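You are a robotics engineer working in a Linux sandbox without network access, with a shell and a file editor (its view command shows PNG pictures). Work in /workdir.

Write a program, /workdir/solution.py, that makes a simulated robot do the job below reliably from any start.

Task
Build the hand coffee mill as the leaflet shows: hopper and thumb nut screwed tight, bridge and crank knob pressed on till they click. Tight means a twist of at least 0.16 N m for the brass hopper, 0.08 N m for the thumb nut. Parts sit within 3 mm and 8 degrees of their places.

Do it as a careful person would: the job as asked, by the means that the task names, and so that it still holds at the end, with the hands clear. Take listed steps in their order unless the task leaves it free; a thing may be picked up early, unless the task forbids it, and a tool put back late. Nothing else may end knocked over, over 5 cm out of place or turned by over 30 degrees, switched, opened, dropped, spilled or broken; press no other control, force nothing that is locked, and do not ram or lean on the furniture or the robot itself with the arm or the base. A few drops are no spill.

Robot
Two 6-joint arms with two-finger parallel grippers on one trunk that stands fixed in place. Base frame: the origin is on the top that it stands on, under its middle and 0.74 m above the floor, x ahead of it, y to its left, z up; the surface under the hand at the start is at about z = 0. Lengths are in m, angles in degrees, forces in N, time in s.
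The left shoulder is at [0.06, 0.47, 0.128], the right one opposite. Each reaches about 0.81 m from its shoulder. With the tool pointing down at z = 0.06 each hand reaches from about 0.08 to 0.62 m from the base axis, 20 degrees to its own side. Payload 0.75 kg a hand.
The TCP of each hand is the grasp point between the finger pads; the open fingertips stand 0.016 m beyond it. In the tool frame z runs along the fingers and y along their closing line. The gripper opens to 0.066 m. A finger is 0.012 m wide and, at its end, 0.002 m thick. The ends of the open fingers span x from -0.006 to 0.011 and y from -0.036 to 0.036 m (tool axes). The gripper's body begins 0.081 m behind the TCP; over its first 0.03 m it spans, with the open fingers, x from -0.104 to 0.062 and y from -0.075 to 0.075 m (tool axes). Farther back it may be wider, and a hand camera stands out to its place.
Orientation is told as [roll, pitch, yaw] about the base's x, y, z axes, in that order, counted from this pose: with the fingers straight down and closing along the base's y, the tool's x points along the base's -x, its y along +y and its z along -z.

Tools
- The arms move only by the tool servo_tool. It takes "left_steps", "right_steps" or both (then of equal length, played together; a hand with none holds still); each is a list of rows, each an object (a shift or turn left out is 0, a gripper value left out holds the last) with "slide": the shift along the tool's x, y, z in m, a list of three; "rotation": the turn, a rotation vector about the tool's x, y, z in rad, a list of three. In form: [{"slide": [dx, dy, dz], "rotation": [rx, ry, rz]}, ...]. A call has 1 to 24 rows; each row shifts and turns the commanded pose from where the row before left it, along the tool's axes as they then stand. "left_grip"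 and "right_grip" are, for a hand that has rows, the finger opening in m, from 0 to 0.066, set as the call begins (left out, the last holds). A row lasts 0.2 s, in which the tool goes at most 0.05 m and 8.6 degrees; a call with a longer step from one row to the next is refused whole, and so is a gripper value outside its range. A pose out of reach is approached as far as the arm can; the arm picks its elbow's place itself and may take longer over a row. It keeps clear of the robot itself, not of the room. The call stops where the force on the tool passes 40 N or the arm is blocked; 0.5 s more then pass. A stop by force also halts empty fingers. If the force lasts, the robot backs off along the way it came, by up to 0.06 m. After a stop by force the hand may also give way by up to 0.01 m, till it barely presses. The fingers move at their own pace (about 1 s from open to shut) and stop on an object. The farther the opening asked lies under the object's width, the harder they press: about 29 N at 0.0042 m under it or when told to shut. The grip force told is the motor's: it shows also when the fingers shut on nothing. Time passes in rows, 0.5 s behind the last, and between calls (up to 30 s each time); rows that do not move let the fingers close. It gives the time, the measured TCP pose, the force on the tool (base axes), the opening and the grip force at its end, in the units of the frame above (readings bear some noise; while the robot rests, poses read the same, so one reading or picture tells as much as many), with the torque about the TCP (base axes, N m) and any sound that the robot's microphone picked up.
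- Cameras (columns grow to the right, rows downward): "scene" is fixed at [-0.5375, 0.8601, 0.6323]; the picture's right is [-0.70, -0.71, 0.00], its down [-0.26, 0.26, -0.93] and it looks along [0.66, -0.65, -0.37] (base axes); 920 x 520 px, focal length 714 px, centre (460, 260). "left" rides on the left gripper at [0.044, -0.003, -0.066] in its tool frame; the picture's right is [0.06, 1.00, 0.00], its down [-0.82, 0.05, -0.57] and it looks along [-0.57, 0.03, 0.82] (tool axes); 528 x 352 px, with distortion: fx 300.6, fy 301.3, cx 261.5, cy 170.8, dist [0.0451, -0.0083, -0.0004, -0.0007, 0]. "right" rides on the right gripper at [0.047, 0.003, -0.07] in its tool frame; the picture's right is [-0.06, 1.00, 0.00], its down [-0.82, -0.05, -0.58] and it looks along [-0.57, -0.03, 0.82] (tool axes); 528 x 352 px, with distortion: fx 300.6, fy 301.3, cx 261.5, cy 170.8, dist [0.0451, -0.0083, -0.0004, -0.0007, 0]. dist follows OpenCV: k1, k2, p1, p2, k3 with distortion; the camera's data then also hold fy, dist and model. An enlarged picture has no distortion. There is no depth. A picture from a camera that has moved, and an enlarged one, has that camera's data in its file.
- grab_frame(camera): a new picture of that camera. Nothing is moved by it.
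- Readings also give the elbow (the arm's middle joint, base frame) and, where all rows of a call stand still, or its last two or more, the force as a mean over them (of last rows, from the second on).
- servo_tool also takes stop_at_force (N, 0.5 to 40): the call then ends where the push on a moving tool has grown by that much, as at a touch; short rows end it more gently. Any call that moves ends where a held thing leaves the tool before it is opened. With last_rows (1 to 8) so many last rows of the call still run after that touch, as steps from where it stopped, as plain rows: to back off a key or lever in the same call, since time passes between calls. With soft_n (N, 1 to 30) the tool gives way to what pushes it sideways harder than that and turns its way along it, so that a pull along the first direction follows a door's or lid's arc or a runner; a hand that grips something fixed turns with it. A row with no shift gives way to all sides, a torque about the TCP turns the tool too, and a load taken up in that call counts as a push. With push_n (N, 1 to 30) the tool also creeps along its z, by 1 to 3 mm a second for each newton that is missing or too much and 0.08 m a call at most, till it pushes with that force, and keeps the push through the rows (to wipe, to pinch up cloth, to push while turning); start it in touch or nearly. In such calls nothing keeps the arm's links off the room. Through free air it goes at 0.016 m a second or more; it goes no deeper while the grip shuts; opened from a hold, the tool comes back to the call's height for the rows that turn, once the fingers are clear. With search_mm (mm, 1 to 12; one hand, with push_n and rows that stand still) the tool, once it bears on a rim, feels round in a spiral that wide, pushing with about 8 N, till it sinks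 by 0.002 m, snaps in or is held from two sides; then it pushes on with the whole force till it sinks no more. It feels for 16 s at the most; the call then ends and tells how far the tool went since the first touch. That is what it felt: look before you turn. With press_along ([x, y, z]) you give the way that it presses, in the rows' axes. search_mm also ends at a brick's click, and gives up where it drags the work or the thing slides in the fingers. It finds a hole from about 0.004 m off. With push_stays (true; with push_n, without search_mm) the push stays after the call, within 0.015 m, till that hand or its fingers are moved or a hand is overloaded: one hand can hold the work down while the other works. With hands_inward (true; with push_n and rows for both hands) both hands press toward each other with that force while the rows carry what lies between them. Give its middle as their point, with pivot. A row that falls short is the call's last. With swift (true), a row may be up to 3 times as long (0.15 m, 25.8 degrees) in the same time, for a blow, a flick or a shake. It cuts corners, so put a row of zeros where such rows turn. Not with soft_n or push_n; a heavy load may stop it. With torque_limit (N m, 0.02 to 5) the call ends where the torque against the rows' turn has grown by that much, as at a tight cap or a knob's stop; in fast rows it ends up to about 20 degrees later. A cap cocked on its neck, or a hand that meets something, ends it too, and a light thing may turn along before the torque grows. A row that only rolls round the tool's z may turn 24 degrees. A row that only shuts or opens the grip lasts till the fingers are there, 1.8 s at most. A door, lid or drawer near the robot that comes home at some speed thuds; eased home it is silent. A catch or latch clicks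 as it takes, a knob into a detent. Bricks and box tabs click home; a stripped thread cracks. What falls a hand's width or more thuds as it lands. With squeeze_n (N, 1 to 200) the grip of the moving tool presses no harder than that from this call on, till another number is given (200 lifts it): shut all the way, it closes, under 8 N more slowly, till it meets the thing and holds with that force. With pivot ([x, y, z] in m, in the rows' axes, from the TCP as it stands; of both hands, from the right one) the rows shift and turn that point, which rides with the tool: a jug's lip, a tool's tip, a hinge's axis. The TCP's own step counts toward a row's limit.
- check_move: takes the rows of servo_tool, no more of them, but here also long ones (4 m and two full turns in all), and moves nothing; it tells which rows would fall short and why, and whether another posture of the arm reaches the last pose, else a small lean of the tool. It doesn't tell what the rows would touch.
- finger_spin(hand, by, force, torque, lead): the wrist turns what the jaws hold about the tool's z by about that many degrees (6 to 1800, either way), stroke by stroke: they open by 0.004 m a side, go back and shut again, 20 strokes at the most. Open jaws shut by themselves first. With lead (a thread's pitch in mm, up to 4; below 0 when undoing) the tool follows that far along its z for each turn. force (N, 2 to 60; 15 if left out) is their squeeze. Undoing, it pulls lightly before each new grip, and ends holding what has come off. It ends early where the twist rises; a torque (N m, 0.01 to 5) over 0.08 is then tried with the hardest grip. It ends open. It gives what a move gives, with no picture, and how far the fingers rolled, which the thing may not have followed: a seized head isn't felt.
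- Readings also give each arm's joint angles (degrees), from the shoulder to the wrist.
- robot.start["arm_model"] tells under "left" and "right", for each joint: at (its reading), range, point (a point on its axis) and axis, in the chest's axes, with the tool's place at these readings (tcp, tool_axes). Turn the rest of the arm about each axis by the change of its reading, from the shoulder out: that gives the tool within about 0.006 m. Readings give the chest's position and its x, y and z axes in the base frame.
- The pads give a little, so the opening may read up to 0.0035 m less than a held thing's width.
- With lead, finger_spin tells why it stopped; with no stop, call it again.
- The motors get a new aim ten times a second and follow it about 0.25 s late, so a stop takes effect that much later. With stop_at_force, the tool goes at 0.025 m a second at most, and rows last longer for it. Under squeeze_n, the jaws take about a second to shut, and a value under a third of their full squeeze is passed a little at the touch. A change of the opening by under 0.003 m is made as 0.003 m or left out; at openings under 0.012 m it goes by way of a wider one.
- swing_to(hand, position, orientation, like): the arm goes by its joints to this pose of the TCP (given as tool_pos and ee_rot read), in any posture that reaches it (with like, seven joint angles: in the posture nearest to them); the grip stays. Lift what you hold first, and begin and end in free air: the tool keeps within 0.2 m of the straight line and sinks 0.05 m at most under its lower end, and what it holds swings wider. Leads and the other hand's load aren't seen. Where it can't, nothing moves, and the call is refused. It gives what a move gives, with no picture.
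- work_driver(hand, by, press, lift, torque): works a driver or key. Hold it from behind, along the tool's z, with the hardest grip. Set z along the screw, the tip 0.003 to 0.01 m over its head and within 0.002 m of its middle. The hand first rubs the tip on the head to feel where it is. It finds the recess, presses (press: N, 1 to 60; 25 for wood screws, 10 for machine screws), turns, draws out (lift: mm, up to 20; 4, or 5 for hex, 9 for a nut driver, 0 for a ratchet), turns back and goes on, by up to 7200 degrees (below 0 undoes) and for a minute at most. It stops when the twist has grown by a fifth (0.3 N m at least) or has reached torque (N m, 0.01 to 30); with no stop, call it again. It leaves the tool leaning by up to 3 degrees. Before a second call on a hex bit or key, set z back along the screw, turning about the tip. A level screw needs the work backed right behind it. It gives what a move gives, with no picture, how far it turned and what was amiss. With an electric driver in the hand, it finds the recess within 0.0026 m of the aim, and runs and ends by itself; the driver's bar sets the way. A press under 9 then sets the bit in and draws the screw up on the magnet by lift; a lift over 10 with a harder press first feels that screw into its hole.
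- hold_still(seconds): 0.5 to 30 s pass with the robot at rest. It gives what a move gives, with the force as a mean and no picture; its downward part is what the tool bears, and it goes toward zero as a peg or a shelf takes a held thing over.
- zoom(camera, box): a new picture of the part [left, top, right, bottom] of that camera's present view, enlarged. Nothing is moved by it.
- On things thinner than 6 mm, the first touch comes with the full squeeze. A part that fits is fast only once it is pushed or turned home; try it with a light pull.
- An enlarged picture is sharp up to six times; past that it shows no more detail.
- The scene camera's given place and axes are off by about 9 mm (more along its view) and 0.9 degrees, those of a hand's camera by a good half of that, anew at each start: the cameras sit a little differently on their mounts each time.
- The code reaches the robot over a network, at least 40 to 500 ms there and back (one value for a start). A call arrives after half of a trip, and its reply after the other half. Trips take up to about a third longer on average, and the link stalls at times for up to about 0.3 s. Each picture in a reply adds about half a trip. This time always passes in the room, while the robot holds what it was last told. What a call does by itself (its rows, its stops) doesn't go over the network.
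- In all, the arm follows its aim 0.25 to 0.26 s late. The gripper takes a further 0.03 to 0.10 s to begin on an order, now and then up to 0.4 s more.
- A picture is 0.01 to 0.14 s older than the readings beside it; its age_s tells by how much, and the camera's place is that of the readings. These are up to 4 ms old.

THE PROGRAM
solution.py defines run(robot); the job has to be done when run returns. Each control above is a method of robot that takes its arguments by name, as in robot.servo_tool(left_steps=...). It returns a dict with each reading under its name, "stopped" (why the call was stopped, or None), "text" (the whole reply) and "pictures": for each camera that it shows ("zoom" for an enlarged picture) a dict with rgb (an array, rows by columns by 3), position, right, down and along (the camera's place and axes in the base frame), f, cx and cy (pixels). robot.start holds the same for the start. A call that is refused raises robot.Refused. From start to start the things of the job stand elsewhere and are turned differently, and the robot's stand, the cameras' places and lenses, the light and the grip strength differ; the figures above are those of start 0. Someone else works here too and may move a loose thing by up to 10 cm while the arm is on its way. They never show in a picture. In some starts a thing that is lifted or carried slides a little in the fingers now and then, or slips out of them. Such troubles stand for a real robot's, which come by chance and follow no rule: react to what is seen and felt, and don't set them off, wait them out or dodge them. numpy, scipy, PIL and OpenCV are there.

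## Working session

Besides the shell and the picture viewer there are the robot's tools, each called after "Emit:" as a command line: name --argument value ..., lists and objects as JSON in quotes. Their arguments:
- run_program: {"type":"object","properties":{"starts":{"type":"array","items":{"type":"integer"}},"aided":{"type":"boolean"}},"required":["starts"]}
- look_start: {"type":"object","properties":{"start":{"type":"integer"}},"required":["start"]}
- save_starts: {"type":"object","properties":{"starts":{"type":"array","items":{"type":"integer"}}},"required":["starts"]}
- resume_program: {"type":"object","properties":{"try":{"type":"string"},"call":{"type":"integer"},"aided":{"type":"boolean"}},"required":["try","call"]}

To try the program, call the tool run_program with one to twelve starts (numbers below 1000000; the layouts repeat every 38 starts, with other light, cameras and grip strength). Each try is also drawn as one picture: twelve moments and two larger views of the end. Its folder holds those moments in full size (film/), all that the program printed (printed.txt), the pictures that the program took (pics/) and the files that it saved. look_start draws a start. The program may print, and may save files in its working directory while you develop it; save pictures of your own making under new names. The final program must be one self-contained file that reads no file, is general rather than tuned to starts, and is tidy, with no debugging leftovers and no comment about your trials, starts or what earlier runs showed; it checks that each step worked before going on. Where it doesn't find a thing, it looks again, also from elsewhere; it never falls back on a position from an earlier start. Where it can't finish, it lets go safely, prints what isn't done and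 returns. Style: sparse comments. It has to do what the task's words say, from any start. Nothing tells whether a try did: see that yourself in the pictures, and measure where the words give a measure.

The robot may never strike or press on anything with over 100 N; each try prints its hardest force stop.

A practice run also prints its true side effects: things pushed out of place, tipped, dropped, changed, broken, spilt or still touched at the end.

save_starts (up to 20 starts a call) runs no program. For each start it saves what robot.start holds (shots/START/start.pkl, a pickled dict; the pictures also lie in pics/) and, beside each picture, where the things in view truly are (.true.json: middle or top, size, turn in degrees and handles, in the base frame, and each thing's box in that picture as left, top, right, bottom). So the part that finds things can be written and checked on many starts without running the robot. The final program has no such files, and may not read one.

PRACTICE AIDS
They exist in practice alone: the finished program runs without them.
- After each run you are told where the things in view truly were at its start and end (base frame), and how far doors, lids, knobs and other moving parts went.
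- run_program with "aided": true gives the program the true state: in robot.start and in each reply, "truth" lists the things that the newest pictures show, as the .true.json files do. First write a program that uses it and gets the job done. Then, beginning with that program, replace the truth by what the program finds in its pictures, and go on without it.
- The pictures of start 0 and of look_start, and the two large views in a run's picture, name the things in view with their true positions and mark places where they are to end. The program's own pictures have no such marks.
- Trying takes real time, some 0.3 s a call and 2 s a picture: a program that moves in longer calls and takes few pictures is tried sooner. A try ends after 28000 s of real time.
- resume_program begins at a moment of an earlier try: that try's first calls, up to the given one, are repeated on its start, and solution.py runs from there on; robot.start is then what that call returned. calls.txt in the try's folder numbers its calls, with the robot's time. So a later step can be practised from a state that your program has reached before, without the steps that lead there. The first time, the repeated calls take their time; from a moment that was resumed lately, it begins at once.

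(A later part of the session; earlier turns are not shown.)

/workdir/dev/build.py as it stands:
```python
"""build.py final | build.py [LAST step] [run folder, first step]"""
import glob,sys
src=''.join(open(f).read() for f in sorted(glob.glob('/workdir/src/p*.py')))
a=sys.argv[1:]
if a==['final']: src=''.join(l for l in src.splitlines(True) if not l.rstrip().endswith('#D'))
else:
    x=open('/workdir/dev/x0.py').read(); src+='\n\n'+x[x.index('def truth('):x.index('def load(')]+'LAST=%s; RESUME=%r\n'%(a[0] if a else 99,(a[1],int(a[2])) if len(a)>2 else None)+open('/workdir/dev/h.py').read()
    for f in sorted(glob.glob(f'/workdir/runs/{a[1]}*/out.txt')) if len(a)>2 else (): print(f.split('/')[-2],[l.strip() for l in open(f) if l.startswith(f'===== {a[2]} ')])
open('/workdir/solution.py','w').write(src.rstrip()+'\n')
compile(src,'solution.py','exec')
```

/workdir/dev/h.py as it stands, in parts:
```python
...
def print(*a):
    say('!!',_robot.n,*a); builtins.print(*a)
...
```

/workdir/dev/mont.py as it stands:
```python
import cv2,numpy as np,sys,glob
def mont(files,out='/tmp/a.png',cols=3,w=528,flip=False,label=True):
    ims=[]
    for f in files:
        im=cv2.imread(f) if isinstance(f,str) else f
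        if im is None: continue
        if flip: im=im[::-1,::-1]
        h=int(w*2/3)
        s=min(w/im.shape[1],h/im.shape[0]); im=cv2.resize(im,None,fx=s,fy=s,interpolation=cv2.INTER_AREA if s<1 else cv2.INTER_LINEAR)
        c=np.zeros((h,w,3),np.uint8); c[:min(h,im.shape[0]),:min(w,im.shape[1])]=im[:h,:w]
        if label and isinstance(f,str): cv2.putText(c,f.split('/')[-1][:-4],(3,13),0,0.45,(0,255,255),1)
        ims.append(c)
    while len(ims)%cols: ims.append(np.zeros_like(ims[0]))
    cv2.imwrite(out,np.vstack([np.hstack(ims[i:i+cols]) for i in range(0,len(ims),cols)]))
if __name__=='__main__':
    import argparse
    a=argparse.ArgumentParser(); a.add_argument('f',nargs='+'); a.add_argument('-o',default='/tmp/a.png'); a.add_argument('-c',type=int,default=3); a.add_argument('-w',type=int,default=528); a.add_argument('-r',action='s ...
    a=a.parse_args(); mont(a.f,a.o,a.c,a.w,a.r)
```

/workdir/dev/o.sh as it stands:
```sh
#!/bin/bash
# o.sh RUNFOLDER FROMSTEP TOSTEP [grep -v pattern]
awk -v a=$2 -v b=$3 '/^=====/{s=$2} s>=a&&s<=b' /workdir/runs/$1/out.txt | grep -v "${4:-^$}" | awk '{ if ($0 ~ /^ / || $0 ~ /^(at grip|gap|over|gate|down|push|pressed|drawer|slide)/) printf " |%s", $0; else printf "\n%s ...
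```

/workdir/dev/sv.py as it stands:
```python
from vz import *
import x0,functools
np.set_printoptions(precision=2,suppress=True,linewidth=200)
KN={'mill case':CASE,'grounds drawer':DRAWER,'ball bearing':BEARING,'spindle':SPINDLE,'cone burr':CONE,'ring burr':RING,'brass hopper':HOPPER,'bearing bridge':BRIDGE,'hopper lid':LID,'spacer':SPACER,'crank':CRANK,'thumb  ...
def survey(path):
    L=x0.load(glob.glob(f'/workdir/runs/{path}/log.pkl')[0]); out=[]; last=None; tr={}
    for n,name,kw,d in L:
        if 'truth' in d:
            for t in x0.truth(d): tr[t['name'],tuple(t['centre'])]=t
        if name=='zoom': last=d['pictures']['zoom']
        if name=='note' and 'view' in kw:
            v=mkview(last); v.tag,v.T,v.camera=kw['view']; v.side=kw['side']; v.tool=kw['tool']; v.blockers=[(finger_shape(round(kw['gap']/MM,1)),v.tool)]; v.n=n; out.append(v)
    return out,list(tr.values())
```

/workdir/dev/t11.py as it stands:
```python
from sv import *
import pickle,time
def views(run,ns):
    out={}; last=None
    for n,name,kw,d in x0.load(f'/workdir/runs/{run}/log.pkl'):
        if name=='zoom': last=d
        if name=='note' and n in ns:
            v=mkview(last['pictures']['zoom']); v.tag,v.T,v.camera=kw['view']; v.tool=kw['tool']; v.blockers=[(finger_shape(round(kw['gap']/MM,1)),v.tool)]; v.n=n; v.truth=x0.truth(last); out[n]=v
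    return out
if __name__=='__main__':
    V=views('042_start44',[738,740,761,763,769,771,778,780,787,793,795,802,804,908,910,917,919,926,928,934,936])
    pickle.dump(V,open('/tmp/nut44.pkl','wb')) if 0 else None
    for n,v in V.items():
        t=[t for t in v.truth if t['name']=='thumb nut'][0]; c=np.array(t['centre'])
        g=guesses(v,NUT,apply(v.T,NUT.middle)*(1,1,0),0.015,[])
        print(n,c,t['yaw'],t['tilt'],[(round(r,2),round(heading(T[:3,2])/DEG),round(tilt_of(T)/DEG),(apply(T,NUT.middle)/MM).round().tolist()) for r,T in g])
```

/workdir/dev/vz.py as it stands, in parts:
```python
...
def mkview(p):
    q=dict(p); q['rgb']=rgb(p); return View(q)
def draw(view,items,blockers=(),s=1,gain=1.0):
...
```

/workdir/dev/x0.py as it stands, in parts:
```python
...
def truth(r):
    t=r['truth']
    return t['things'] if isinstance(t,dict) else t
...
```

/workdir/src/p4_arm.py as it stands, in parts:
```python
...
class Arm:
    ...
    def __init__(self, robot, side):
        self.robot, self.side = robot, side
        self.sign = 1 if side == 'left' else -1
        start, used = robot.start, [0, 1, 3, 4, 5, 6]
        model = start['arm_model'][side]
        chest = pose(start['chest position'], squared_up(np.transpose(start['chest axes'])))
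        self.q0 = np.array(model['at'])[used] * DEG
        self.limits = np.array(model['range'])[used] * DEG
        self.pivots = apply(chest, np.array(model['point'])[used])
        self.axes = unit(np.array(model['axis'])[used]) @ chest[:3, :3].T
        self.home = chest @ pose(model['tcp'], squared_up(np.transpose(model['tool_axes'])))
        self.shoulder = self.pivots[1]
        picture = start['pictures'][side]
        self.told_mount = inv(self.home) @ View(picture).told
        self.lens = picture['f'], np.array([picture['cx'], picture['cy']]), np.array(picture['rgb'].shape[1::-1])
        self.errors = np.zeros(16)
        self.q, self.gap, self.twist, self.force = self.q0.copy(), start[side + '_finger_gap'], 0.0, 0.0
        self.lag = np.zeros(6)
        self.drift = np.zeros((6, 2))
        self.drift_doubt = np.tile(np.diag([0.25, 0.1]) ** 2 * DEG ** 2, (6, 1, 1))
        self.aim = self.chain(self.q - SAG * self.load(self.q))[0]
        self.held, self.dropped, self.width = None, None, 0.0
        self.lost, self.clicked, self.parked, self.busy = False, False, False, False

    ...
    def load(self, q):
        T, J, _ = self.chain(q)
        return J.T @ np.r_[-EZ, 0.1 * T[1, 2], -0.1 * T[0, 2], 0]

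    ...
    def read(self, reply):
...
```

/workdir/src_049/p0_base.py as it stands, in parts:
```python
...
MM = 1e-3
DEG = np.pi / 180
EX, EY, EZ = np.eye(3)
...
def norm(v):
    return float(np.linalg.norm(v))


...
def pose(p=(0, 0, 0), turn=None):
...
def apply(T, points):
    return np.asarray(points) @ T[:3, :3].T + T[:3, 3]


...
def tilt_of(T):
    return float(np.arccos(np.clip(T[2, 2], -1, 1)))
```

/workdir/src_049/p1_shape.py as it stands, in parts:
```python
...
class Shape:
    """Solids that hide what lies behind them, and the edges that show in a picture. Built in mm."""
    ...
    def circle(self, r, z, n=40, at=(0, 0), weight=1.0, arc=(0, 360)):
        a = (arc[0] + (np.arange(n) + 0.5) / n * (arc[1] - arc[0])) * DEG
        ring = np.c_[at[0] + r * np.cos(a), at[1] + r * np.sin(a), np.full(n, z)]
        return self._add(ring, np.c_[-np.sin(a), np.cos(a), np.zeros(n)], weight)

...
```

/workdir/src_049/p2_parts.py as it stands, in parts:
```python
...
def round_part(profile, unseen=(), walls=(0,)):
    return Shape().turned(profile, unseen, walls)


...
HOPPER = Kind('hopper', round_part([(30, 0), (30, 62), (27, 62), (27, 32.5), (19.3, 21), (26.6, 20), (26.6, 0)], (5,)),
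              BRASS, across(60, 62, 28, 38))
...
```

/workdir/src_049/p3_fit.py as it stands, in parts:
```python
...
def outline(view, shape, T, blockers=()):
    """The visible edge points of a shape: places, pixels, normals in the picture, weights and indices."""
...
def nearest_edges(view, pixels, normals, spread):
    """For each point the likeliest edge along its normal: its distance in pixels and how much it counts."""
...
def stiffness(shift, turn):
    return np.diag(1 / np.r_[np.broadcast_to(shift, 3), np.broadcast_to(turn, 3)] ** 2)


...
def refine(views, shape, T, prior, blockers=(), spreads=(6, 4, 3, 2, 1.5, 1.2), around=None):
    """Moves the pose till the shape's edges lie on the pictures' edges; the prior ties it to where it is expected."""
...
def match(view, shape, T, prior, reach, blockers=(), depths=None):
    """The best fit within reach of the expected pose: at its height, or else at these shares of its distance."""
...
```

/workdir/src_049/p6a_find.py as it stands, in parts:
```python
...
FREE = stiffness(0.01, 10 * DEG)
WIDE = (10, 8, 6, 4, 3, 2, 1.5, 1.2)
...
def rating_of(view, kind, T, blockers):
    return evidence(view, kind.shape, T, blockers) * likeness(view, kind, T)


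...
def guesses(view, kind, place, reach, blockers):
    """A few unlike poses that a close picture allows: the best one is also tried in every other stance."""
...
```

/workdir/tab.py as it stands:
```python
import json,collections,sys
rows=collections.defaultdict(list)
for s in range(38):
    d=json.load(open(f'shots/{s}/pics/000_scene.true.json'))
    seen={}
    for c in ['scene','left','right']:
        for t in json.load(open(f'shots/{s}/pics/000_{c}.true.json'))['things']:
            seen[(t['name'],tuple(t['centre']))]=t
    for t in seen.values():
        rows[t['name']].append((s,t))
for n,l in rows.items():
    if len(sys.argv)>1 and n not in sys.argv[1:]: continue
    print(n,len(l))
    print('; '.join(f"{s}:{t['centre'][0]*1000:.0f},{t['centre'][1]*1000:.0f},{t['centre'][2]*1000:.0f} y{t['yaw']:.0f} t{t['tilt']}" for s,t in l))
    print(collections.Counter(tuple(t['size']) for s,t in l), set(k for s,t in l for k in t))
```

```bash
cd /workdir/dev; grep -n "def mkview" -A14 vz.py; cat multi.py
```

```text
7:def mkview(p):
8-    q=dict(p); q['rgb']=rgb(p); return View(q)
9-def draw(view,items,blockers=(),s=1,gain=1.0):
10-    im=view.rgb[:,:,::-1].astype(np.float32)
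11-    im=np.ascontiguousarray((255*(im/255)**(1/gain)).astype(np.uint8))
12-    im=cv2.resize(im,None,fx=s,fy=s,interpolation=cv2.INTER_CUBIC)
13-    cols=[(0,255,0),(255,0,255),(0,255,255),(255,255,0),(0,0,255)]
14-    for k,(sh,T) in enumerate(items):
15-        _,px,n,_,_=outline(view,sh,T,blockers)
16-        for p in px: cv2.circle(im,tuple(np.round(((p+0.5)*s-0.5)*8).astype(int)),8 if s>1 else 6,cols[k%5],-1,cv2.LINE_AA,3)
17-    return im
18-def fit_dims(build,dims,data,free=None,spreads=(4,3,2,2,1.5,1.2,1.2),prior_mm=1.0,verbose=True,sig={}):
19-    """data: list of [view,T,blockers]; joint fit of dims and poses"""
20-    free=list(dims) if free is None else free; d0=dict(dims); dims=dict(dims)
21-    for sp in spreads:
from notes import *
import sys
ims=[]; s=float(sys.argv[1]); c=int(sys.argv[2])
for a in sys.argv[3:]:
    run,ns=a.split(':'); ns=[int(n) for n in ns.split(',')]
    for n,k,T,v in noted(run):
        if n in ns:
            im=draw(v,[(KB[k].shape,T)],s=s,gain=1.8); cv2.putText(im,f'{run[-2:]} {n} {k}',(3,13),0,0.45,(0,255,255),1); ims.append(im)
mont(ims,cols=c,w=int(528*s))
```

```bash
cd /workdir/dev; cat > raw.py <<'E'
import sys
from t11 import *
ims=[]; s=float(sys.argv[1]); c=int(sys.argv[2])
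for a in sys.argv[3:]:
    run,ns=a.split(':'); ns=[int(n) for n in ns.split(',')]
    for n,name,kw,d in x0.load(f'/workdir/runs/{run}/log.pkl'):
        if name=='zoom' and n in ns:
            im=draw(mkview(d['pictures']['zoom']),[],s=s,gain=1.4); cv2.putText(im,f'{run[-3:]} {n}',(3,13),0,0.45,(0,255,255),1); ims.append(im)
mont(ims,cols=c,w=int(528*s))
E
python3 raw.py 1.4 2 050_start147:554,576,578,588
```

```text
(no output)
```

View /tmp/a.png

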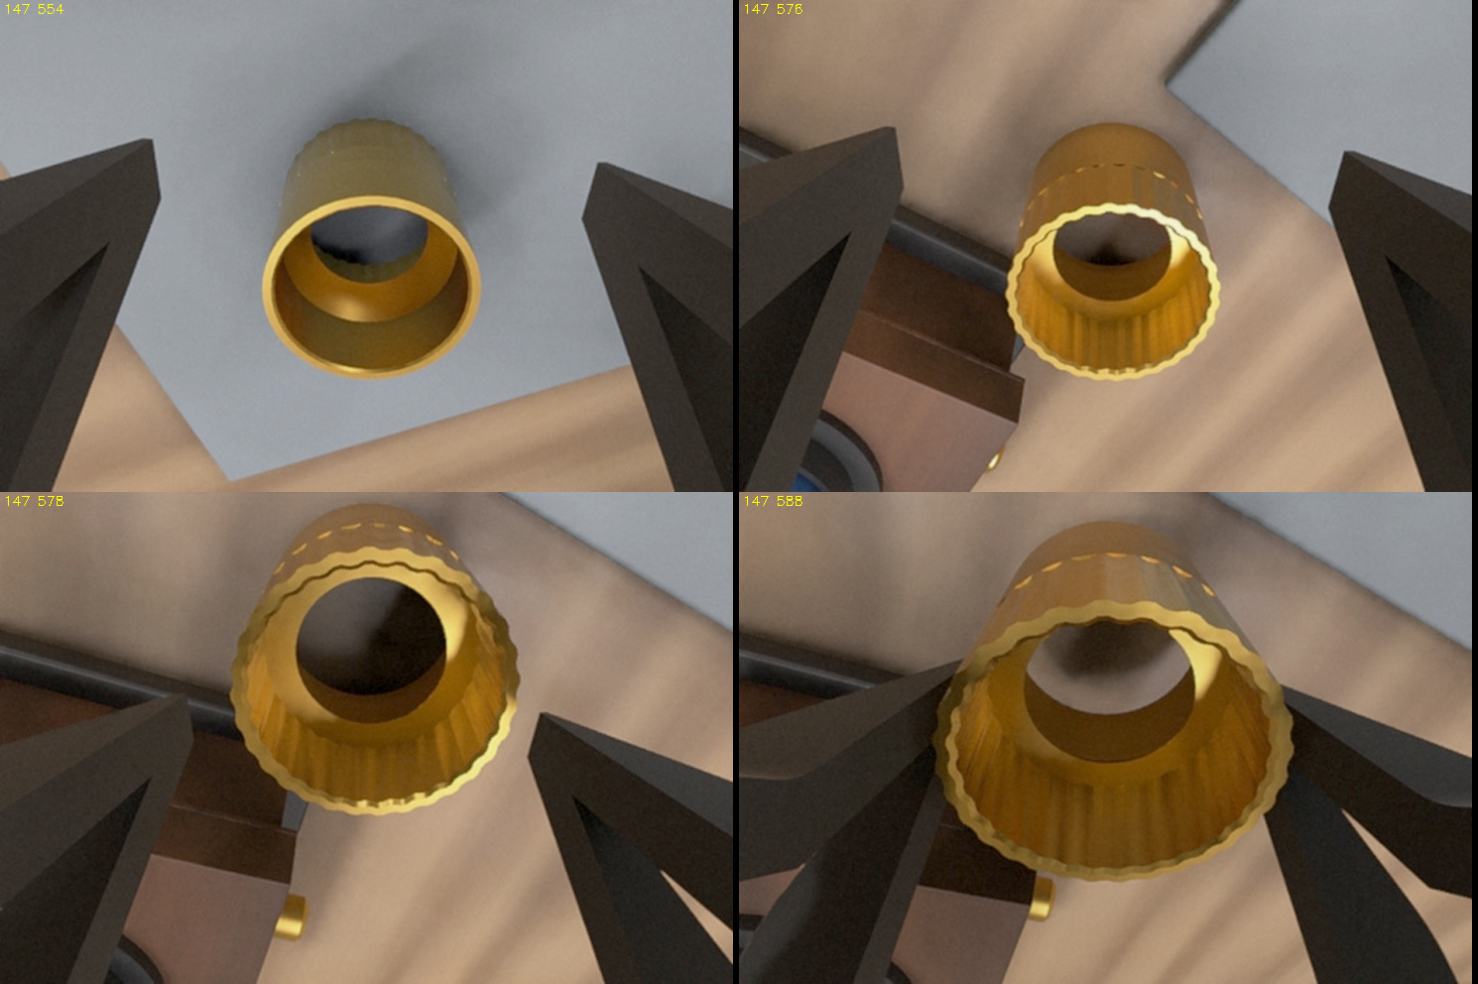

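```bash
cd /workdir/dev; cat > t30.py <<'E'
from t11 import *
V=views('050_start147',[554,576,578])
ims=[]
for n,v in V.items():
    t=[t for t in v.truth if 'hopper' in t['name'] and 'lid' not in t['name']][0]; c=np.array(t['centre'])
    g=guesses(v,HOPPER,apply(v.T,HOPPER.middle)*(1,1,0),0.025,[])
    print(n,c,t['yaw'],t['tilt'],[(round(r,2),round(tilt_of(T)/DEG),(apply(T,HOPPER.middle)/MM).round().tolist()) for r,T in g])
    F=v.T@pose(EZ*HOPPER.height,EX*np.pi)
    f=refine([v],HOPPER.shape,F,FREE,[],WIDE[3:])
    print('flipped',rating_of(v,HOPPER,f.T,[]),f.score, 'as is',rating_of(v,HOPPER,v.T,[]))
    ims.append(draw(v,[(HOPPER.shape,f.T)],s=1.4,gain=1.4))
mont(ims,cols=2,w=int(528*1.4))
E
python3 t30.py; grep -n "def turned" -A22 ../src/p1*.py; grep -n "def lathe" -A8 ../src/p1*.py
```

```text
554 [0.43 0.23 0.04] 86.0 0 [(np.float64(0.64), 1, [429.0, 235.0, 41.0]), (np.float64(0.59), 180, [429.0, 235.0, 41.0]), (np.float64(0.39), 18, [436.0, 232.0, 30.0]), (np.float64(0.33), 13, [421.0, 240.0, 52.0])]
flipped 0.5864735959945866 0.55433791160076 as is 0.6419728439644358
576 [0.26 0.1  0.03] -163.0 180 [(np.float64(0.65), 0, [256.0, 100.0, 32.0]), (np.float64(0.63), 180, [256.0, 100.0, 31.0]), (np.float64(0.48), 19, [261.0, 93.0, 21.0]), (np.float64(0.38), 20, [258.0, 95.0, 26.0])]
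flipped 0.6286705409678365 0.6132202588126151 as is 0.6539580393093669
578 [0.26 0.1  0.03] -163.0 180 [(np.float64(0.63), 180, [256.0, 100.0, 31.0]), (np.float64(0.55), 0, [257.0, 100.0, 32.0]), (np.float64(0.35), 18, [255.0, 104.0, 43.0]), (np.float64(0.33), 19, [255.0, 101.0, 38.0])]
flipped 0.6300445130982741 0.6229863849201096 as is 0.5489490340544292
56:    def turned(self, profile, unseen=(), walls=(), at=(0, 0)):
57-        """A round solid with a circle at each corner of its profile."""
58-        for k, (r, z) in enumerate(profile):
59-            if r > 0 and k not in unseen:
60-                self.circle(r, z, int(np.clip(3 * r, 14, 48)), at)
61-        for k in walls:
62-            self.wall(*profile[k], *profile[k + 1], int(np.clip(0.7 * abs(profile[k + 1][1] - profile[k][1]), 4, 16)), at)
63-        return self.lathe(profile, at)
64-
65-    def bare(self):
66-        edges = copy(self)
67-        edges.hulls = []
68-        return edges
69-
70-    def edges(self, eye):
71-        points, tangents, weights = [self.points], [self.tangents], [self.weights]
72-        for (r0, z0, r1, z1, x, y), n, weight in self.walls:
73-            e = eye - (x, y, 0)
74-            cosine = (r0 + (r1 - r0) * (e[2] - z0) / (z1 - z0)) / (np.hypot(e[0], e[1]) + 1e-9)
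75-            for side in (-1, 1):
76-                out = level(heading(e) + side * np.arccos(np.clip(cosine, -1, 1)))
77-                a, b = out * (r0 + 2e-5) + (x, y, z0), out * (r1 + 2e-5) + (x, y, z1)
78-                points.append(a + (np.arange(n)[:, None] + 0.5) / n * (b - a))
38:    def lathe(self, profile, at=(0, 0)):
39-        p = np.array(profile, float)
40-        bands = np.c_[p, np.roll(p, -1, 0), np.tile(at, (len(p), 1))]
41-        self.bands = np.vstack([self.bands, bands[np.maximum(bands[:, 0], bands[:, 2]) > 0] * MM])
42-        r, a = p[:, 0].max(), np.arange(12) * np.pi / 6
43-        rims = [np.c_[at[0] + r * np.cos(a), at[1] + r * np.sin(a), np.full(12, z)] for z in (p[:, 1].min(), p[:, 1].max())]
44-        self.corners = np.vstack([self.corners, np.vstack(rims) * MM])
45-        return self
46-
```

View /tmp/a.png

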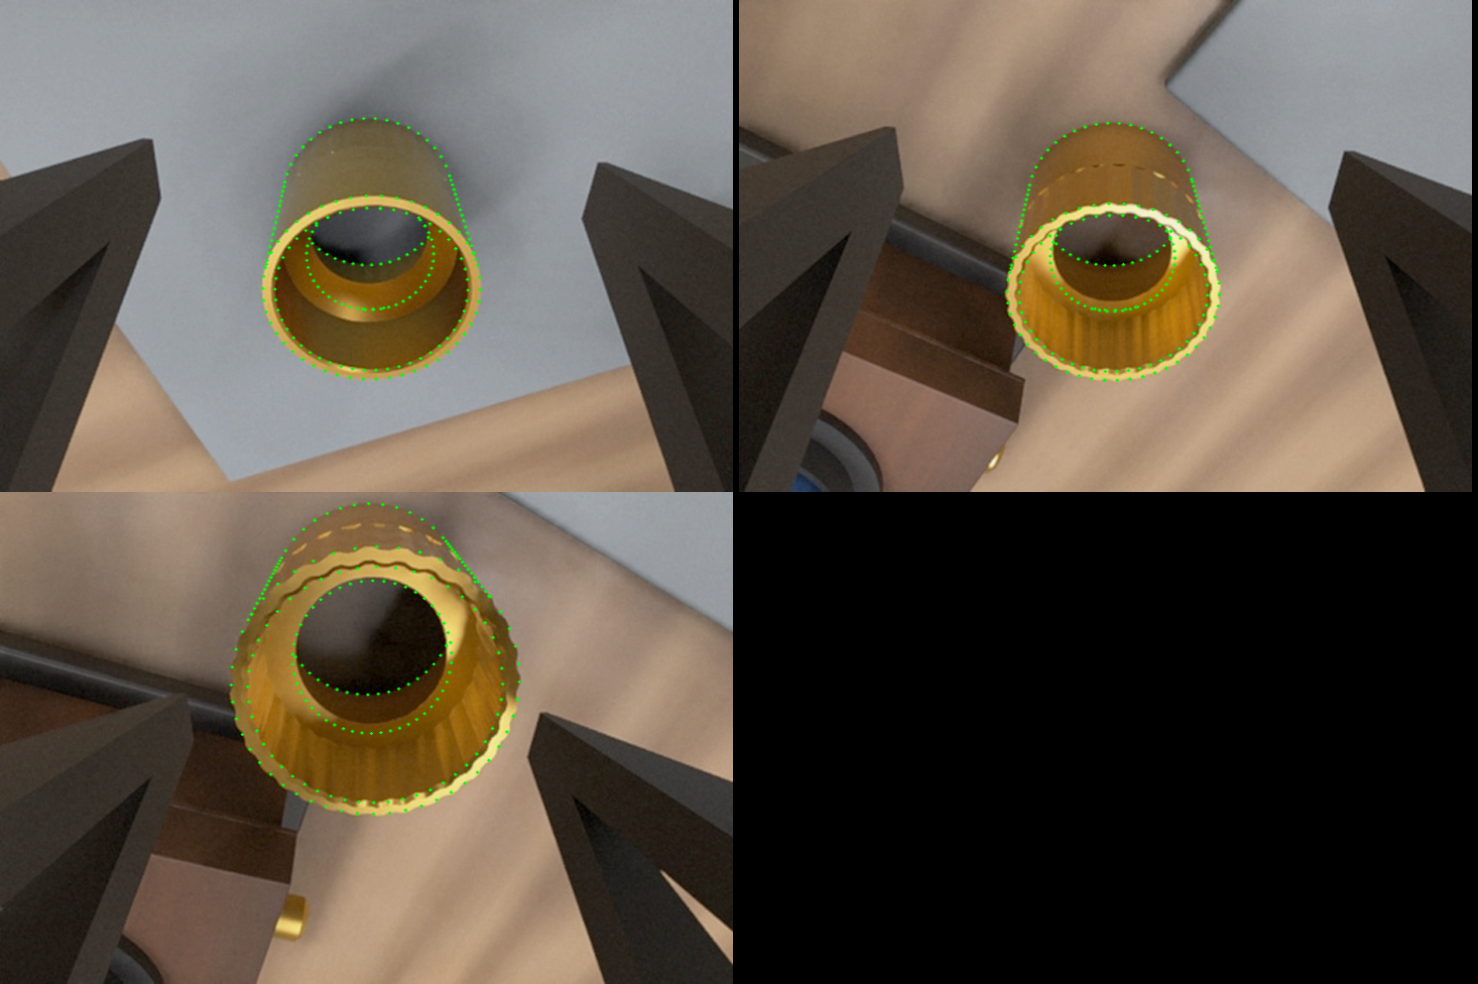

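```bash
cd /workdir/dev; cat > t31.py <<'E'
from t11 import *
V=views('050_start147',[554,556,566,576,578,588,593])
outer=round_part([(30, 0), (30, 62), (27, 62), (27, 0)])
import matplotlib
matplotlib.use('Agg')
E
cat > t31.py <<'E'
from t11 import *
V=views('050_start147',[554,556,566,576,578,588,593])
outer=round_part([(30, 0), (30, 62), (27, 62), (27, 0)])
rs=np.arange(16,27.1,0.25); zs=np.arange(12,42,0.5)
maps={}
for n,v in V.items():
    T=v.T@pose(EZ*HOPPER.height,EX*np.pi) if n>570 else v.T
    T=refine([v],outer,T,stiffness(3*MM,2*DEG),[],WIDE[3:]).T
    M=np.zeros((len(rs),len(zs)))
    for i,r in enumerate(rs):
        for j,z in enumerate(zs):
            _,px,nn,w,_=outline(v,Shape().circle(r,z,48),T,[(outer,T)])
            if len(px)>8:
                miss,clear=nearest_edges(v,px,nn,1.5); M[i,j]=np.mean(clear*np.exp(-0.5*(miss/1.0)**2))
    maps[n]=M
    N=M.copy(); out=[]
    for k in range(3):
        i,j=np.unravel_index(N.argmax(),N.shape); out.append((rs[i],zs[j],round(N[i,j],2))); N[max(i-8,0):i+8,max(j-8,0):j+8]=0
    print(n,[tuple(map(float,o)) for o in out])
E
python3 t31.py; W=500 ./o.sh 050_start114 1 1; W=500 ./o.sh 050_start114 12 12 | head -60
```

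```text
554 [(19.0, 25.5, 0.95), (27.0, 36.5, 0.93), (21.0, 22.0, 0.55)]
556 [(27.0, 37.0, 0.96), (19.0, 26.0, 0.94), (18.25, 20.5, 0.47)]
566 [(19.0, 26.0, 0.89), (26.75, 37.0, 0.88), (21.0, 22.5, 0.47)]
576 [(18.75, 26.5, 0.97), (20.75, 29.5, 0.57), (25.75, 37.0, 0.5)]
578 [(19.0, 26.5, 0.94), (26.75, 26.5, 0.61), (16.5, 38.5, 0.39)]
588 [(19.0, 26.5, 0.95), (26.75, 26.5, 0.51), (21.0, 29.5, 0.42)]
593 [(19.0, 26.5, 0.76), (26.25, 26.0, 0.5), (21.0, 30.5, 0.39)]

===== 1 finding the parts call 37 t 68
board [365.5 260.6 -2.8] -0.33 [451.1 345.1 6.7]
try drawer 0.81 [142.9 160.0 18.7] | see#61 drawer 0.81 | knob ends [0.15 0.00] | see#63 drawer 0.71 | knob ends [0.11 0.00] | knob ends [0.33 0.00]
examined drawer 0.71 0 2 drawer [143.4 158.8 19.0] 0.179
try hopper 0.69 [466.7 176.9 38.6] | see#65 hopper 0.66 
examined hopper 0.66 0.194 1 hopper [467.6 175.9 37.1] 0.025
try ring burr 0.82 [520.3 277.5 13.9] | see#67 ring burr 0.76 | see#69 ring burr 0.66 
examined ring burr 0.66 0 2 ring burr [518.1 277.7 17.0] 16.5
try bearing 0.95 [285.3 371.7 13.0] | see#71 bearing 0.88 
examined bearing 0.88 0.60 1 bearing [285.0 370.8 12.7] 179.8
try bearing 0.94 [255.2 319.7 9.8] | see#73 bearing 0.89 
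examined bearing 0.89 0.69 1 bearing [255.9 319.8 13.0] 0.27
try cone burr 0.81 [341.3 302.9 23.7] | see#75 cone burr 0.68 
examined cone burr 0.68 0.27 1 cone burr [341.8 302.2 18.8] 0.180
board [364.9 -291.3 0.0] 0.017 [536.9 -280.0 3.0]
try lid 0.75 [306.3 -318.7 15.0] | see#100 lid 0.75 
examined lid 0.75 0 1 lid [306.0 -317.6 15.4] 0.172
try bridge 0.81 [151.1 -217.0 9.5] | see#102 bridge 0.78 
examined bridge 0.78 0.55 1 bridge [150.2 -217.4 8.7] 0.77
try crank 0.52 [466.3 -106.6 25.0] | see#104 crank 0.47 
examined crank 0.204
try crank 0.44 [490.8 -112.4 18.4] | see#108 crank knob 0.52 | see#110 crank 0.41 
examined crank 0.32
try crank 0.39 [430.6 -147.8 7.4] | see#114 spacer 0.84 | see#116 spacer 0.80 
examined crank 0.80 0.74 2 spacer [458.1 -145.5 15.0] 55.2
try crank 0.39 [367.9 -243.7 7.4] | see#118 crank 0.71 | see#120 crank 0.64 
examined crank 0.64 0.52 2 crank [366.9 -242.6 23.6] 28.9
try thumb nut 0.39 [470.5 -213.1 17.9] | see#122 crank knob 0.75 
examined thumb nut 0.75 0 1 crank knob [461.1 -212.6 25.1] 0.148

===== 12 the spacer call 711 t 2392 | see#713 spacer 0.45 | see#715 spacer 0.42 
examined spacer 0.37
try spacer 0.61 [463.4 -149.1 17.3] | see#721 spacer 0.47 | see#723 spacer 0.46 
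examined spacer 0.36
try spacer 0.57 [462.3 -145.5 16.3] | see#729 spacer 0.51 | see#731 spacer 0.49 | see#733 spacer 0.46 
examined spacer 0.37
try spacer 0.70 [458.5 -148.3 12.8] | see#742 spacer 0.47 | see#744 spacer 0.47 | see#746 spacer 0.46 
examined spacer 0.39
try spacer 0.63 [538.0 -64.1 19.5]
examined spacer 0.00
try spacer 0.31 [456.4 -153.3 13.9] | see#760 spacer 0.240 
examined spacer 0.27
try spacer 0.45 [533.4 -67.5 16.6] | see#770 spacer 0.68 | see#772 spacer 0.48 | see#774 spacer 0.41 
examined spacer 0.41
try spacer 0.34 [706.8 -62.2 13.8]
try spacer 0.47 [383.1 -268.4 16.4] | see#783 spacer 0.170 
examined spacer 0.076
try spacer 0.31 [228.7 -172.2 16.1] | see#789 spacer 0.25 
examined spacer 0.046
try spacer 0.32 [229.1 -170.6 14.3]
examined spacer 0.122
try spacer 0.82 [122.3 -312.2 4.6] | see#801 spacer 0.87 | see#804 spacer 0.50 | see#808 spacer 0.54 
examined spacer 0.43
try spacer 0.31 [228.7 -412.9 14.7]
examined spacer 0.142
try spacer 0.66 [538.8 -484.6 12.9] | see#832 spacer 0.63 | see#834 spacer 0.37 
examined spacer 0.228
try spacer 0.32 [228.8 144.0 16.0] | see#847 spacer 0.26 
examined spacer 0.082
try spacer 0.85 [123.7 -310.3 5.6] | see#856 spacer 0.87 | see#859 spacer 0.50 | see#863 spacer 0.55 
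examined spacer 0.43
try spacer 0.36 [-52.9 -191.4 15.0] | see#884 spacer 0.220 
examined spacer 0.131
try spacer 0.35 [-108.8 -191.1 14.7] | see#888 spacer 0.28 
examined spacer 0.153
try spacer 0.31 [-104.9 -230.9 16.1]
examined spacer 0.068
try spacer 0.34 [234.0 388.8 14.7]
examined spacer 0.137
!! 918 Trouble: the spacer is not to be found.
try spacer 0.82 [121.9 -312.4 4.7] | see#926 spacer 0.87 | see#929 spacer 0.51 | see#933 spacer 0.56 
examined spacer 0.44
try spacer 0.55 [452.8 -146.6 14.1] | see#941 spacer 0.46 | see#943 spacer 0.37 
examined spacer 0.36
try spacer 0.31 [228.9 -172.1 15.7] | see#949 spacer 0.26 
examined spacer 0.088
try spacer 0.32 [233.3 -417.9 14.7]
examined spacer 0.120
try spacer 0.59 [461.8 -148.5 14.5] | see#963 spacer 0.48 | see#965 spacer 0.43 
examined spacer 0.34
try spacer 0.32 [228.8 -170.4 14.5] | see#971 spacer 0.25 
examined spacer 0.049
try spacer 0.54 [382.3 -268.4 17.1] | see#977 spacer 0.180 
examined spacer 0.098
try spacer 0.84 [123.5 -310.3 5.9] | see#985 spacer 0.87 | see#988 spacer 0.50 | see#992 spacer 0.52 
examined spacer 0.43
try spacer 0.59 [462.4 -148.5 16.2] | see#1006 spacer 0.49 | see#1008 spacer 0.46 | see#1010 spacer 0.44 
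examined spacer 0.35
try spacer 0.62 [538.8 -64.9 17.9] | see#1024 spacer 0.27 | see#1026 spacer 0.32 
```

```bash
cd /workdir/dev; python3 multi.py 0.75 4 050_start114:114,116,713,715,801,804,808,770; python3 tab.py 2>/dev/null | head -3; python3 ../tab.py 2>/dev/null | head -3; cd ..; python3 tab.py spacer "thumb nut" | head -3; W=1500 dev/o.sh 050_start114 12 12 | grep TRUE
```

```text
spacer 37
0:116,-310,4 y-56 t0; 2:197,-321,4 y99 t0; 3:283,-235,13 y-110 t0; 4:127,-334,4 y39 t0; 5:264,-206,13 y-164 t0; 6:299,-268,13 y93 t0; 7:245,-394,13 y-112 t0; 8:175,-365,4 y119 t0; 9:210,-374,4 y92 t0; 10:254,-259,13 y-123 t0; 11:182,-198,4 y-94 t0; 12:250,-288,13 y116 t0; 13:69,-219,4 y73 t0; 14:81,-300,4 y-41 t0; 15:246,-402,13 y86 t0; 16:291,-235,13 y-28 t0; 17:141,-234,4 y-123 t0; 18:238,-248,13 y65 t0; 19:247,-344,13 y-143 t0; 20:306,-239,13 y-2 t0; 21:264,-414,13 y96 t0; 22:247,-231,13 y101 t0; 23:166,-214,4 y108 t0; 24:174,-332,4 y-14 t0; 25:242,-263,13 y134 t0; 26:154,-292,4 y-33 t0; 27:213,-434,9 y-47 t90; 28:170,-167,4 y-41 t0; 29:294,-282,13 y-73 t0; 30:180,-322,4 y22 t0; 31:283,-293,13 y-84 t0; 32:236,-375,13 y-52 t0; 33:212,-382,8 y-64 t37; 34:211,-279,13 y23 t0; 35:90,-158,4 y101 t0; 36:299,-191,13 y-59 t0; 37:161,-189,4 y-133 t0
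Counter({(0.018, 0.017, 0.008): 37}) {'centre', 'name', 'yaw', 'foot_top_z', 'size', 'box', 'tilt'}
TRUE case [192.0 -1.0] y96 t0 z0..90 | bearing [1.00 0.00] y-45 t1 z147..155 | spindle [0.00 0.00] y-161 t0 z59..188 | burr [1.00 1.00] y140 t0 z86..106 | burr [0.00 1.00] y-5 t0 z80..106 | lid [1.00 1.00] y103 t0 z150..161 | hopper [0.00 0.00] y156 t0 z80..142 | bridge [0.00 0.00] y-124 t0 z136..150
```

View /tmp/a.png

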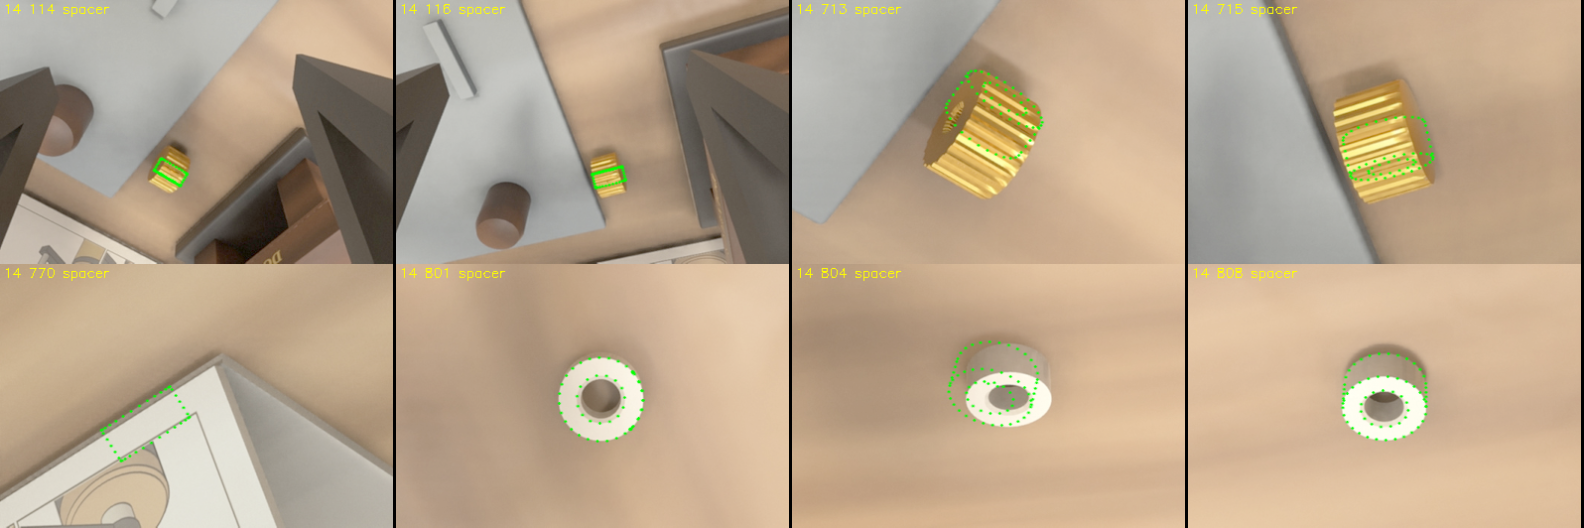

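```bash
cd /workdir/dev; cat notes.py; grep -n "def note" -A22 build.py | head -60; cat ../src/p3*.py | sed -n 60,200p; ls ../runs | grep -E "^0(4[4-9]|50)" | wc -l
```

```text
from vz import *
def noted(run):
    L=load(f'/workdir/runs/{run}/log.pkl'); out=[]; last=None
    for n,name,kw,d in L:
        if name=='zoom': last=(n,d['pictures']['zoom'])
        if name=='note' and 'view' in kw:
            v=mkview(last[1]); k,T,cam=kw['view']; v.camera=cam; v.tool=kw['tool']; v.kw=kw
            v.blockers=[(finger_shape(round(kw['gap']/MM,1)),kw['tool'])]
            if kw['held'] and kw['tag']!='held': v.blockers.append((KB[kw['held'][0]].shape,kw['tool']@kw['held'][1]))
            out.append((last[0],k,T,v))
    return out
KB={k.name:k for k in list(globals().values()) if isinstance(k,Kind)}; KB['mill']=CASE
if __name__=='__main__':
    import argparse
    a=argparse.ArgumentParser(); a.add_argument('run'); a.add_argument('-n',type=int,nargs='*'); a.add_argument('-k',nargs='*'); a.add_argument('-g',type=float,default=1.6); a.add_argument('-c',type=int,default=3); a.add_argument('-s',type=float,default=1); a.add_argument('-x',action='store_true'); a=a.parse_args()
    ims=[]
    for n,k,T,v in noted(a.run):
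        if a.n and n not in a.n or a.k and k not in a.k: continue
        im=draw(v,[] if a.x else [(KB[k].shape,T)],s=a.s,gain=a.g); cv2.putText(im,f'{n} {k}',(3,13),0,0.45,(0,255,255),1); ims.append(im)
    mont(ims,cols=a.c,w=int(528*a.s)); print(len(ims))
            self.grains[pitch] = [np.pad(a * worth, SLIDE + 2) for a in (xx - yy, 2 * xy)]
        return self.grains[pitch]


def outline(view, shape, T, blockers=()):
    """The visible edge points of a shape: places, pixels, normals in the picture, weights and indices."""
    eye = apply(inv(T), view.eye)
    local, tangents, weights = shape.edges(eye)
    points = apply(T, local)
    pixels = view.pixels(points)
    keep = np.flatnonzero((weights > 0) & (view.local(points)[:, 2] > 0.01) & view.inside(pixels, 3))
    keep = keep[~shape.hides(local[keep], eye)]
    for other, where in [*view.blockers, *blockers]:
        back = inv(where)
        keep = keep[~other.hides(apply(back, points[keep]), apply(back, view.eye))]
    points, pixels = points[keep], pixels[keep]
    way = unit(view.pixels(points + 1e-4 * tangents[keep] @ T[:3, :3].T) - pixels)
    return points, pixels, way[:, ::-1] * (1, -1), weights[keep], keep


def clarity(strength):
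    return strength ** 2 / (strength ** 2 + 0.022 ** 2)


def nearest_edges(view, pixels, normals, spread):
    """For each point the likeliest edge along its normal: its distance in pixels and how much it counts."""
    reach = int(np.clip(2.5 * spread, 3, 60))
    s, tone = view.steps(pixels, normals, reach)
    peak = (s[:, 1:-1] >= s[:, :-2]) & (s[:, 1:-1] > s[:, 2:])
    mid = (s / tone)[:, 1:-1]
    away = np.arange(1 - reach, reach)
    worth = peak * clarity(mid) * (mid / (mid.max(1, keepdims=True) + 1e-9)) ** 0.3 * np.exp(-0.5 * (away / spread) ** 2)
    rows, best = np.arange(len(s)), worth.argmax(1)
    a, b, c = s[rows, best], s[rows, best + 1], s[rows, best + 2]
    return away[best] + np.clip(0.5 * (a - c) / (a - 2 * b + c - 1e-9), -0.5, 0.5), (clarity(mid) * peak)[rows, best]


def pixel_rates(view, points, normals, origin):
    """How far each point moves along its normal for a shift of the shape and a turn about its origin."""
    local = view.local(points)
    shift = view.f / local[:, 2:] * np.c_[normals, -(normals * local[:, :2]).sum(1) / local[:, 2]] @ view.camera[:3, :3].T
    return np.c_[shift, np.cross(points - origin, shift)]


def stiffness(shift, turn):
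    return np.diag(1 / np.r_[np.broadcast_to(shift, 3), np.broadcast_to(turn, 3)] ** 2)


class Fit:
    def __init__(self, T, score, count, firmness):
        self.T, self.score, self.count, self.firmness = T, score, count, firmness


def refine(views, shape, T, prior, blockers=(), spreads=(6, 4, 3, 2, 1.5, 1.2), around=None):
    """Moves the pose till the shape's edges lie on the pictures' edges; the prior ties it to where it is expected."""
    around = T if around is None else around
    score, count, H = 0.0, 0, np.zeros((6, 6))
    for spread in spreads:
        rates, misses, counts, weights = [], [], [], []
        for view in views:
            points, pixels, normals, weight, _ = outline(view, shape, T, blockers)
            if len(points):
                miss, clear = nearest_edges(view, pixels, normals, spread)
                rates.append(pixel_rates(view, points, normals, T[:3, 3]))
                misses.append(miss)
                counts.append(clear * weight)
                weights.append(weight)
        if not rates:
            return Fit(T, 0.0, 0, H)
        J, miss, worth = np.vstack(rates), np.concatenate(misses), np.concatenate(counts)
        pull, step = gap_to(T, around), np.zeros(6)
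        for _ in range(4):
            w = worth / (1 + ((miss - J @ step) / (0.6 * spread)) ** 2) ** 2 / (0.7 + 0.5 * spread) ** 2
            H = (J.T * w) @ J
            step = np.linalg.solve(H + prior, J.T @ (w * miss) + prior @ pull)
        T = nudged(T, step)
        count = len(miss)
        score = float(worth @ np.exp(-0.5 * (miss - J @ step) ** 2) / np.concatenate(weights).sum())
    return Fit(T, score, count, H)


def slide_search(view, shape, T, reach, blockers=(), keep=3, same_height=False, finest=1.5):
    """The poses, shifted across the picture by up to so many pixels, at which most edges are met."""
    points, pixels, normals, weights, _ = outline(view, shape, T, blockers)
    if len(pixels) < 12:
        return []
    pitch = max(finest, np.ceil(2 * reach / SLIDE) / 2)
    radius = max(int(reach / pitch), 1)
    u, v = (np.round((pixels + 0.5) / pitch - 0.5).astype(int) + SLIDE + 2 - radius).T
    cos2, sin2 = (sliding_window_view(a, (2 * radius + 1,) * 2)[v, u] for a in view.grain(pitch))
    nx, ny = normals.T.astype(np.float32)[..., None, None]
    total = np.tensordot(weights.astype(np.float32), np.maximum(cos2 * (nx * nx - ny * ny) + sin2 * (2 * nx * ny), 0) ** 2, 1)
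    away = np.arange(-radius, radius + 1)
    total = cv2.GaussianBlur(total, (0, 0), 0.6) * (1 - 0.1 * (away ** 2 + away[:, None] ** 2) / radius ** 2)
    rows, cols = np.nonzero(total >= cv2.dilate(total, np.ones((5, 5))))
    anchor, found = points.mean(0), []
    for k in np.argsort(-total[rows, cols])[:keep]:
        pixel = view.pixels(anchor) + pitch * np.array([away[cols[k]], away[rows[k]]])
        there = view.at_height(pixel, anchor[2]) if same_height else view.eye + view.rays(pixel) * norm(anchor - view.eye)
        found.append((float(total[rows[k], cols[k]] / weights.sum()), shifted(T, there - anchor)))
    return found


def match(view, shape, T, prior, reach, blockers=(), depths=None):
    """The best fit within reach of the expected pose: at its height, or else at these shares of its distance."""
    ray = apply(T, shape.corners.mean(0)) - view.eye
    pixels = min(reach * view.f / norm(ray), 170)
    starts = [T] + [start for depth in depths or (1,)
                    for _, start in slide_search(view, shape, shifted(T, (depth - 1) * ray), pixels, blockers, 2, not depths)]
    fits = [refine([view], shape, start, prior, blockers, (10, 8, 6, 4, 3, 2, 1.5, 1.2)[0 if depths else 2:]) for start in starts]
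    return max(fits, key=lambda fit: fit.score * min(fit.count, 40))
51
```

```bash
cd /workdir/dev; grep -n "note" -A6 dbg.py 2>/dev/null | head -50; ls; cat > t32.py <<'E'
from sv import *
import re,pickle
out=[]
NK={k.name:n for n,k in KN.items()}
KB={k.name:k for k in KN.values()}
for f in sorted(glob.glob('/workdir/runs/04[6-9]_*/log.pkl')+glob.glob('/workdir/runs/050_*/log.pkl')):
    run=f.split('/')[-2]
    txt=open(f.replace('log.pkl','out.txt')).read()
    L=x0.load(f); last=None; info={}
    for n,name,kw,d in L:
        if name=='zoom': last=d
        if name=='note' and 'view' in kw and last is not None: info[n]=(kw['view'],x0.truth(last) if 'truth' in last else [],last['pictures']['zoom']['f'],last['pictures']['zoom']['position'])
    out.append((run,txt,info))
pickle.dump(out,open('/tmp/allnotes.pkl','wb'))
E
python3 t32.py; grep -n "see#" ../runs/050_start114/out.txt | head -12
```

```text
__pycache__
a1.py
a10.py
a11.py
a12.py
a13.py
a14.py
a15.py
a16.py
a17.py
a18.py
a19.py
a2.py
a20.py
a21.py
a22.py
a23.py
a24.py
a25.py
a26.py
a27.py
a28.py
a29.py
a3.py
a30.py
a31.py
a32.py
a33.py
a34.py
a35.py
a36.py
a37.py
a38.py
a39.py
a4.py
a40.py
a41.py
a42.py
a43.py
a44.py
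a45.py
a5.py
a6.py
a7.py
a8.py
a9.py
build.py
cal7.pkl
calls.py
case.pkl
ck.py
e.py
e1.py
e2.py
e3.py
e4.py
e5.py
ed.py
f.py
h.py
hexshape.py
lay.py
mkcr.py
mont.py
multi.py
notes.py
o.sh
pr.sh
raw.py
s1.py
s2.py
shapes0.py
slips.py
sv.py
t1.py
t10.py
t11.py
t12.py
t13.py
t14.py
t15.py
t16.py
t17.py
t18.py
t19.py
t2.py
t20.py
t21.py
t22.py
t23.py
t3.py
t30.py
t31.py
t4.py
t5.py
t6.py
t7.py
t8.py
t9.py
vz.py
x0.py
6: see#11 case 0.70 448 
8: see#13 case 0.79 441 [0.3 2.8 1.3 0.1 0.1 0.1]
10: see#15 case 0.78 409 [-0.54 -0.11 0.14 0.17 0.12 0.09]
12: see#17 case 0.78 442 [0.01 0.46 -0.23 -0.09 -0.05 -0.04]
14: see#19 case 0.78 385 [0.41 -0.46 -0.49 0.08 0.22 -0.00]
16: see#21 case 0.79 446 [-0.22 -0.07 0.10 -0.11 0.07 -0.02]
18: see#24 case 0.75 452 
20: see#26 case 0.79 433 [-0.30 -0.43 0.89 -0.09 -0.08 0.14]
22: see#28 case 0.79 406 [3.0 1.1 1.0 0.3 -0.1 -0.1]
24: see#30 case 0.80 432 [-0.34 -0.00 0.20 0.00 0.07 0.06]
26: see#32 case 0.80 404 [0.07 0.19 0.14 0.05 0.00 -0.06]
28: see#34 case 0.74 426 [-0.26 -0.51 -0.65 0.17 0.01 -0.06]
```

```bash
cd /workdir/dev; cat > t33.py <<'E'
from sv import *
import re,pickle
KB={k.name:k for k in KN.values()}; NK={k.name:n for n,k in KN.items()}
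rows=[]
for run,txt,info in pickle.load(open('/tmp/allnotes.pkl','rb')):
    seq=[]
    for line in txt.splitlines():
        m=re.match(r' see#(\d+) (.*?) (\d\.\d+) (\d+)',line)
        if m and m[4]=='0': seq.append((int(m[1]),m[2],float(m[3])))
        elif line.startswith('examined'):
            ok=len(line.split())>4+line.count(' burr')+line.count('crank knob')+line.count('thumb nut')
            res=[]
            for n,k,r in seq:
                if n not in info: continue
                (kk,T,cam),tr,f,pos=info[n]
                c=apply(T,KB[k].middle)
                d=[(norm(c[:2]-np.array(t['centre'])[:2]),t['tilt']) for t in tr if t['name']==NK[k]]
                d=min(d) if d else (9,0)
                res.append((n,k,r,d[0]<(0.03 if k in('crank','drawer','spindle') else 0.014),round(tilt_of(T)/DEG),d[1],round(KB[k].size*f/norm(c-np.array(pos)))))
            if res: rows.append((run,line,ok,res))
            seq=[]
        elif line.startswith('====') or line.startswith('!!'): seq=[]
print(len(rows))
print('FALSE first views with high rating')
for run,line,ok,res in rows:
    if not res[0][3] and res[0][2]>0.55 or ok and not res[-1][3]: print(run,ok,line[:50],[(r[0],r[1],r[2],bool(r[3]),r[6]) for r in res])
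print('TRUE rejected')
for run,line,ok,res in rows:
    if not ok and any(r[3] for r in res): print(run,line[:50],[(r[0],r[1],r[2],bool(r[3]),r[4],r[5],r[6]) for r in res])
print('accepted with wrong tilt')
for run,line,ok,res in rows:
    r=res[-1]
    if ok and r[3]:
        e=abs(r[4]-r[5])
        if r[1] in('bearing','spacer'): e=min(e,abs(180-r[4]-r[5]))
        if e>12: print(run,line[:80],[(r[0],r[1],r[2],bool(r[3]),r[4],r[5],r[6]) for r in res])
print('weak accepted')
for run,line,ok,res in rows:
    if ok and res[-1][2]<0.56: print(run,line[:80],[(r[0],r[2],bool(r[3]),r[4],r[5]) for r in res])
E
python3 t33.py | cut -c1-260
```

```text
0
FALSE first views with high rating
TRUE rejected
accepted with wrong tilt
weak accepted
```

```bash
cd /workdir/dev; grep -n -B3 "^examined" ../runs/050_start114/out.txt | head -12 | cat -A | cut -c1-120
```

```text
41- see#63 drawer 0.71  $
42-  knob ends [0.11 0.00]$
43-  knob ends [0.33 0.00]$
44:examined drawer 0.71 0 2 drawer [143.4 158.8 19.0] 0.179$
45-try hopper 0.69 [466.7 176.9 38.6]$
46- see#65 hopper 0.66  $
47:examined hopper 0.66 0.194 1 hopper [467.6 175.9 37.1] 0.025$
48-try ring burr 0.82 [520.3 277.5 13.9]$
49- see#67 ring burr 0.76  $
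50- see#69 ring burr 0.66  $
51:examined ring burr 0.66 0 2 ring burr [518.1 277.7 17.0] 16.5$
52-try bearing 0.95 [285.3 371.7 13.0]$
```

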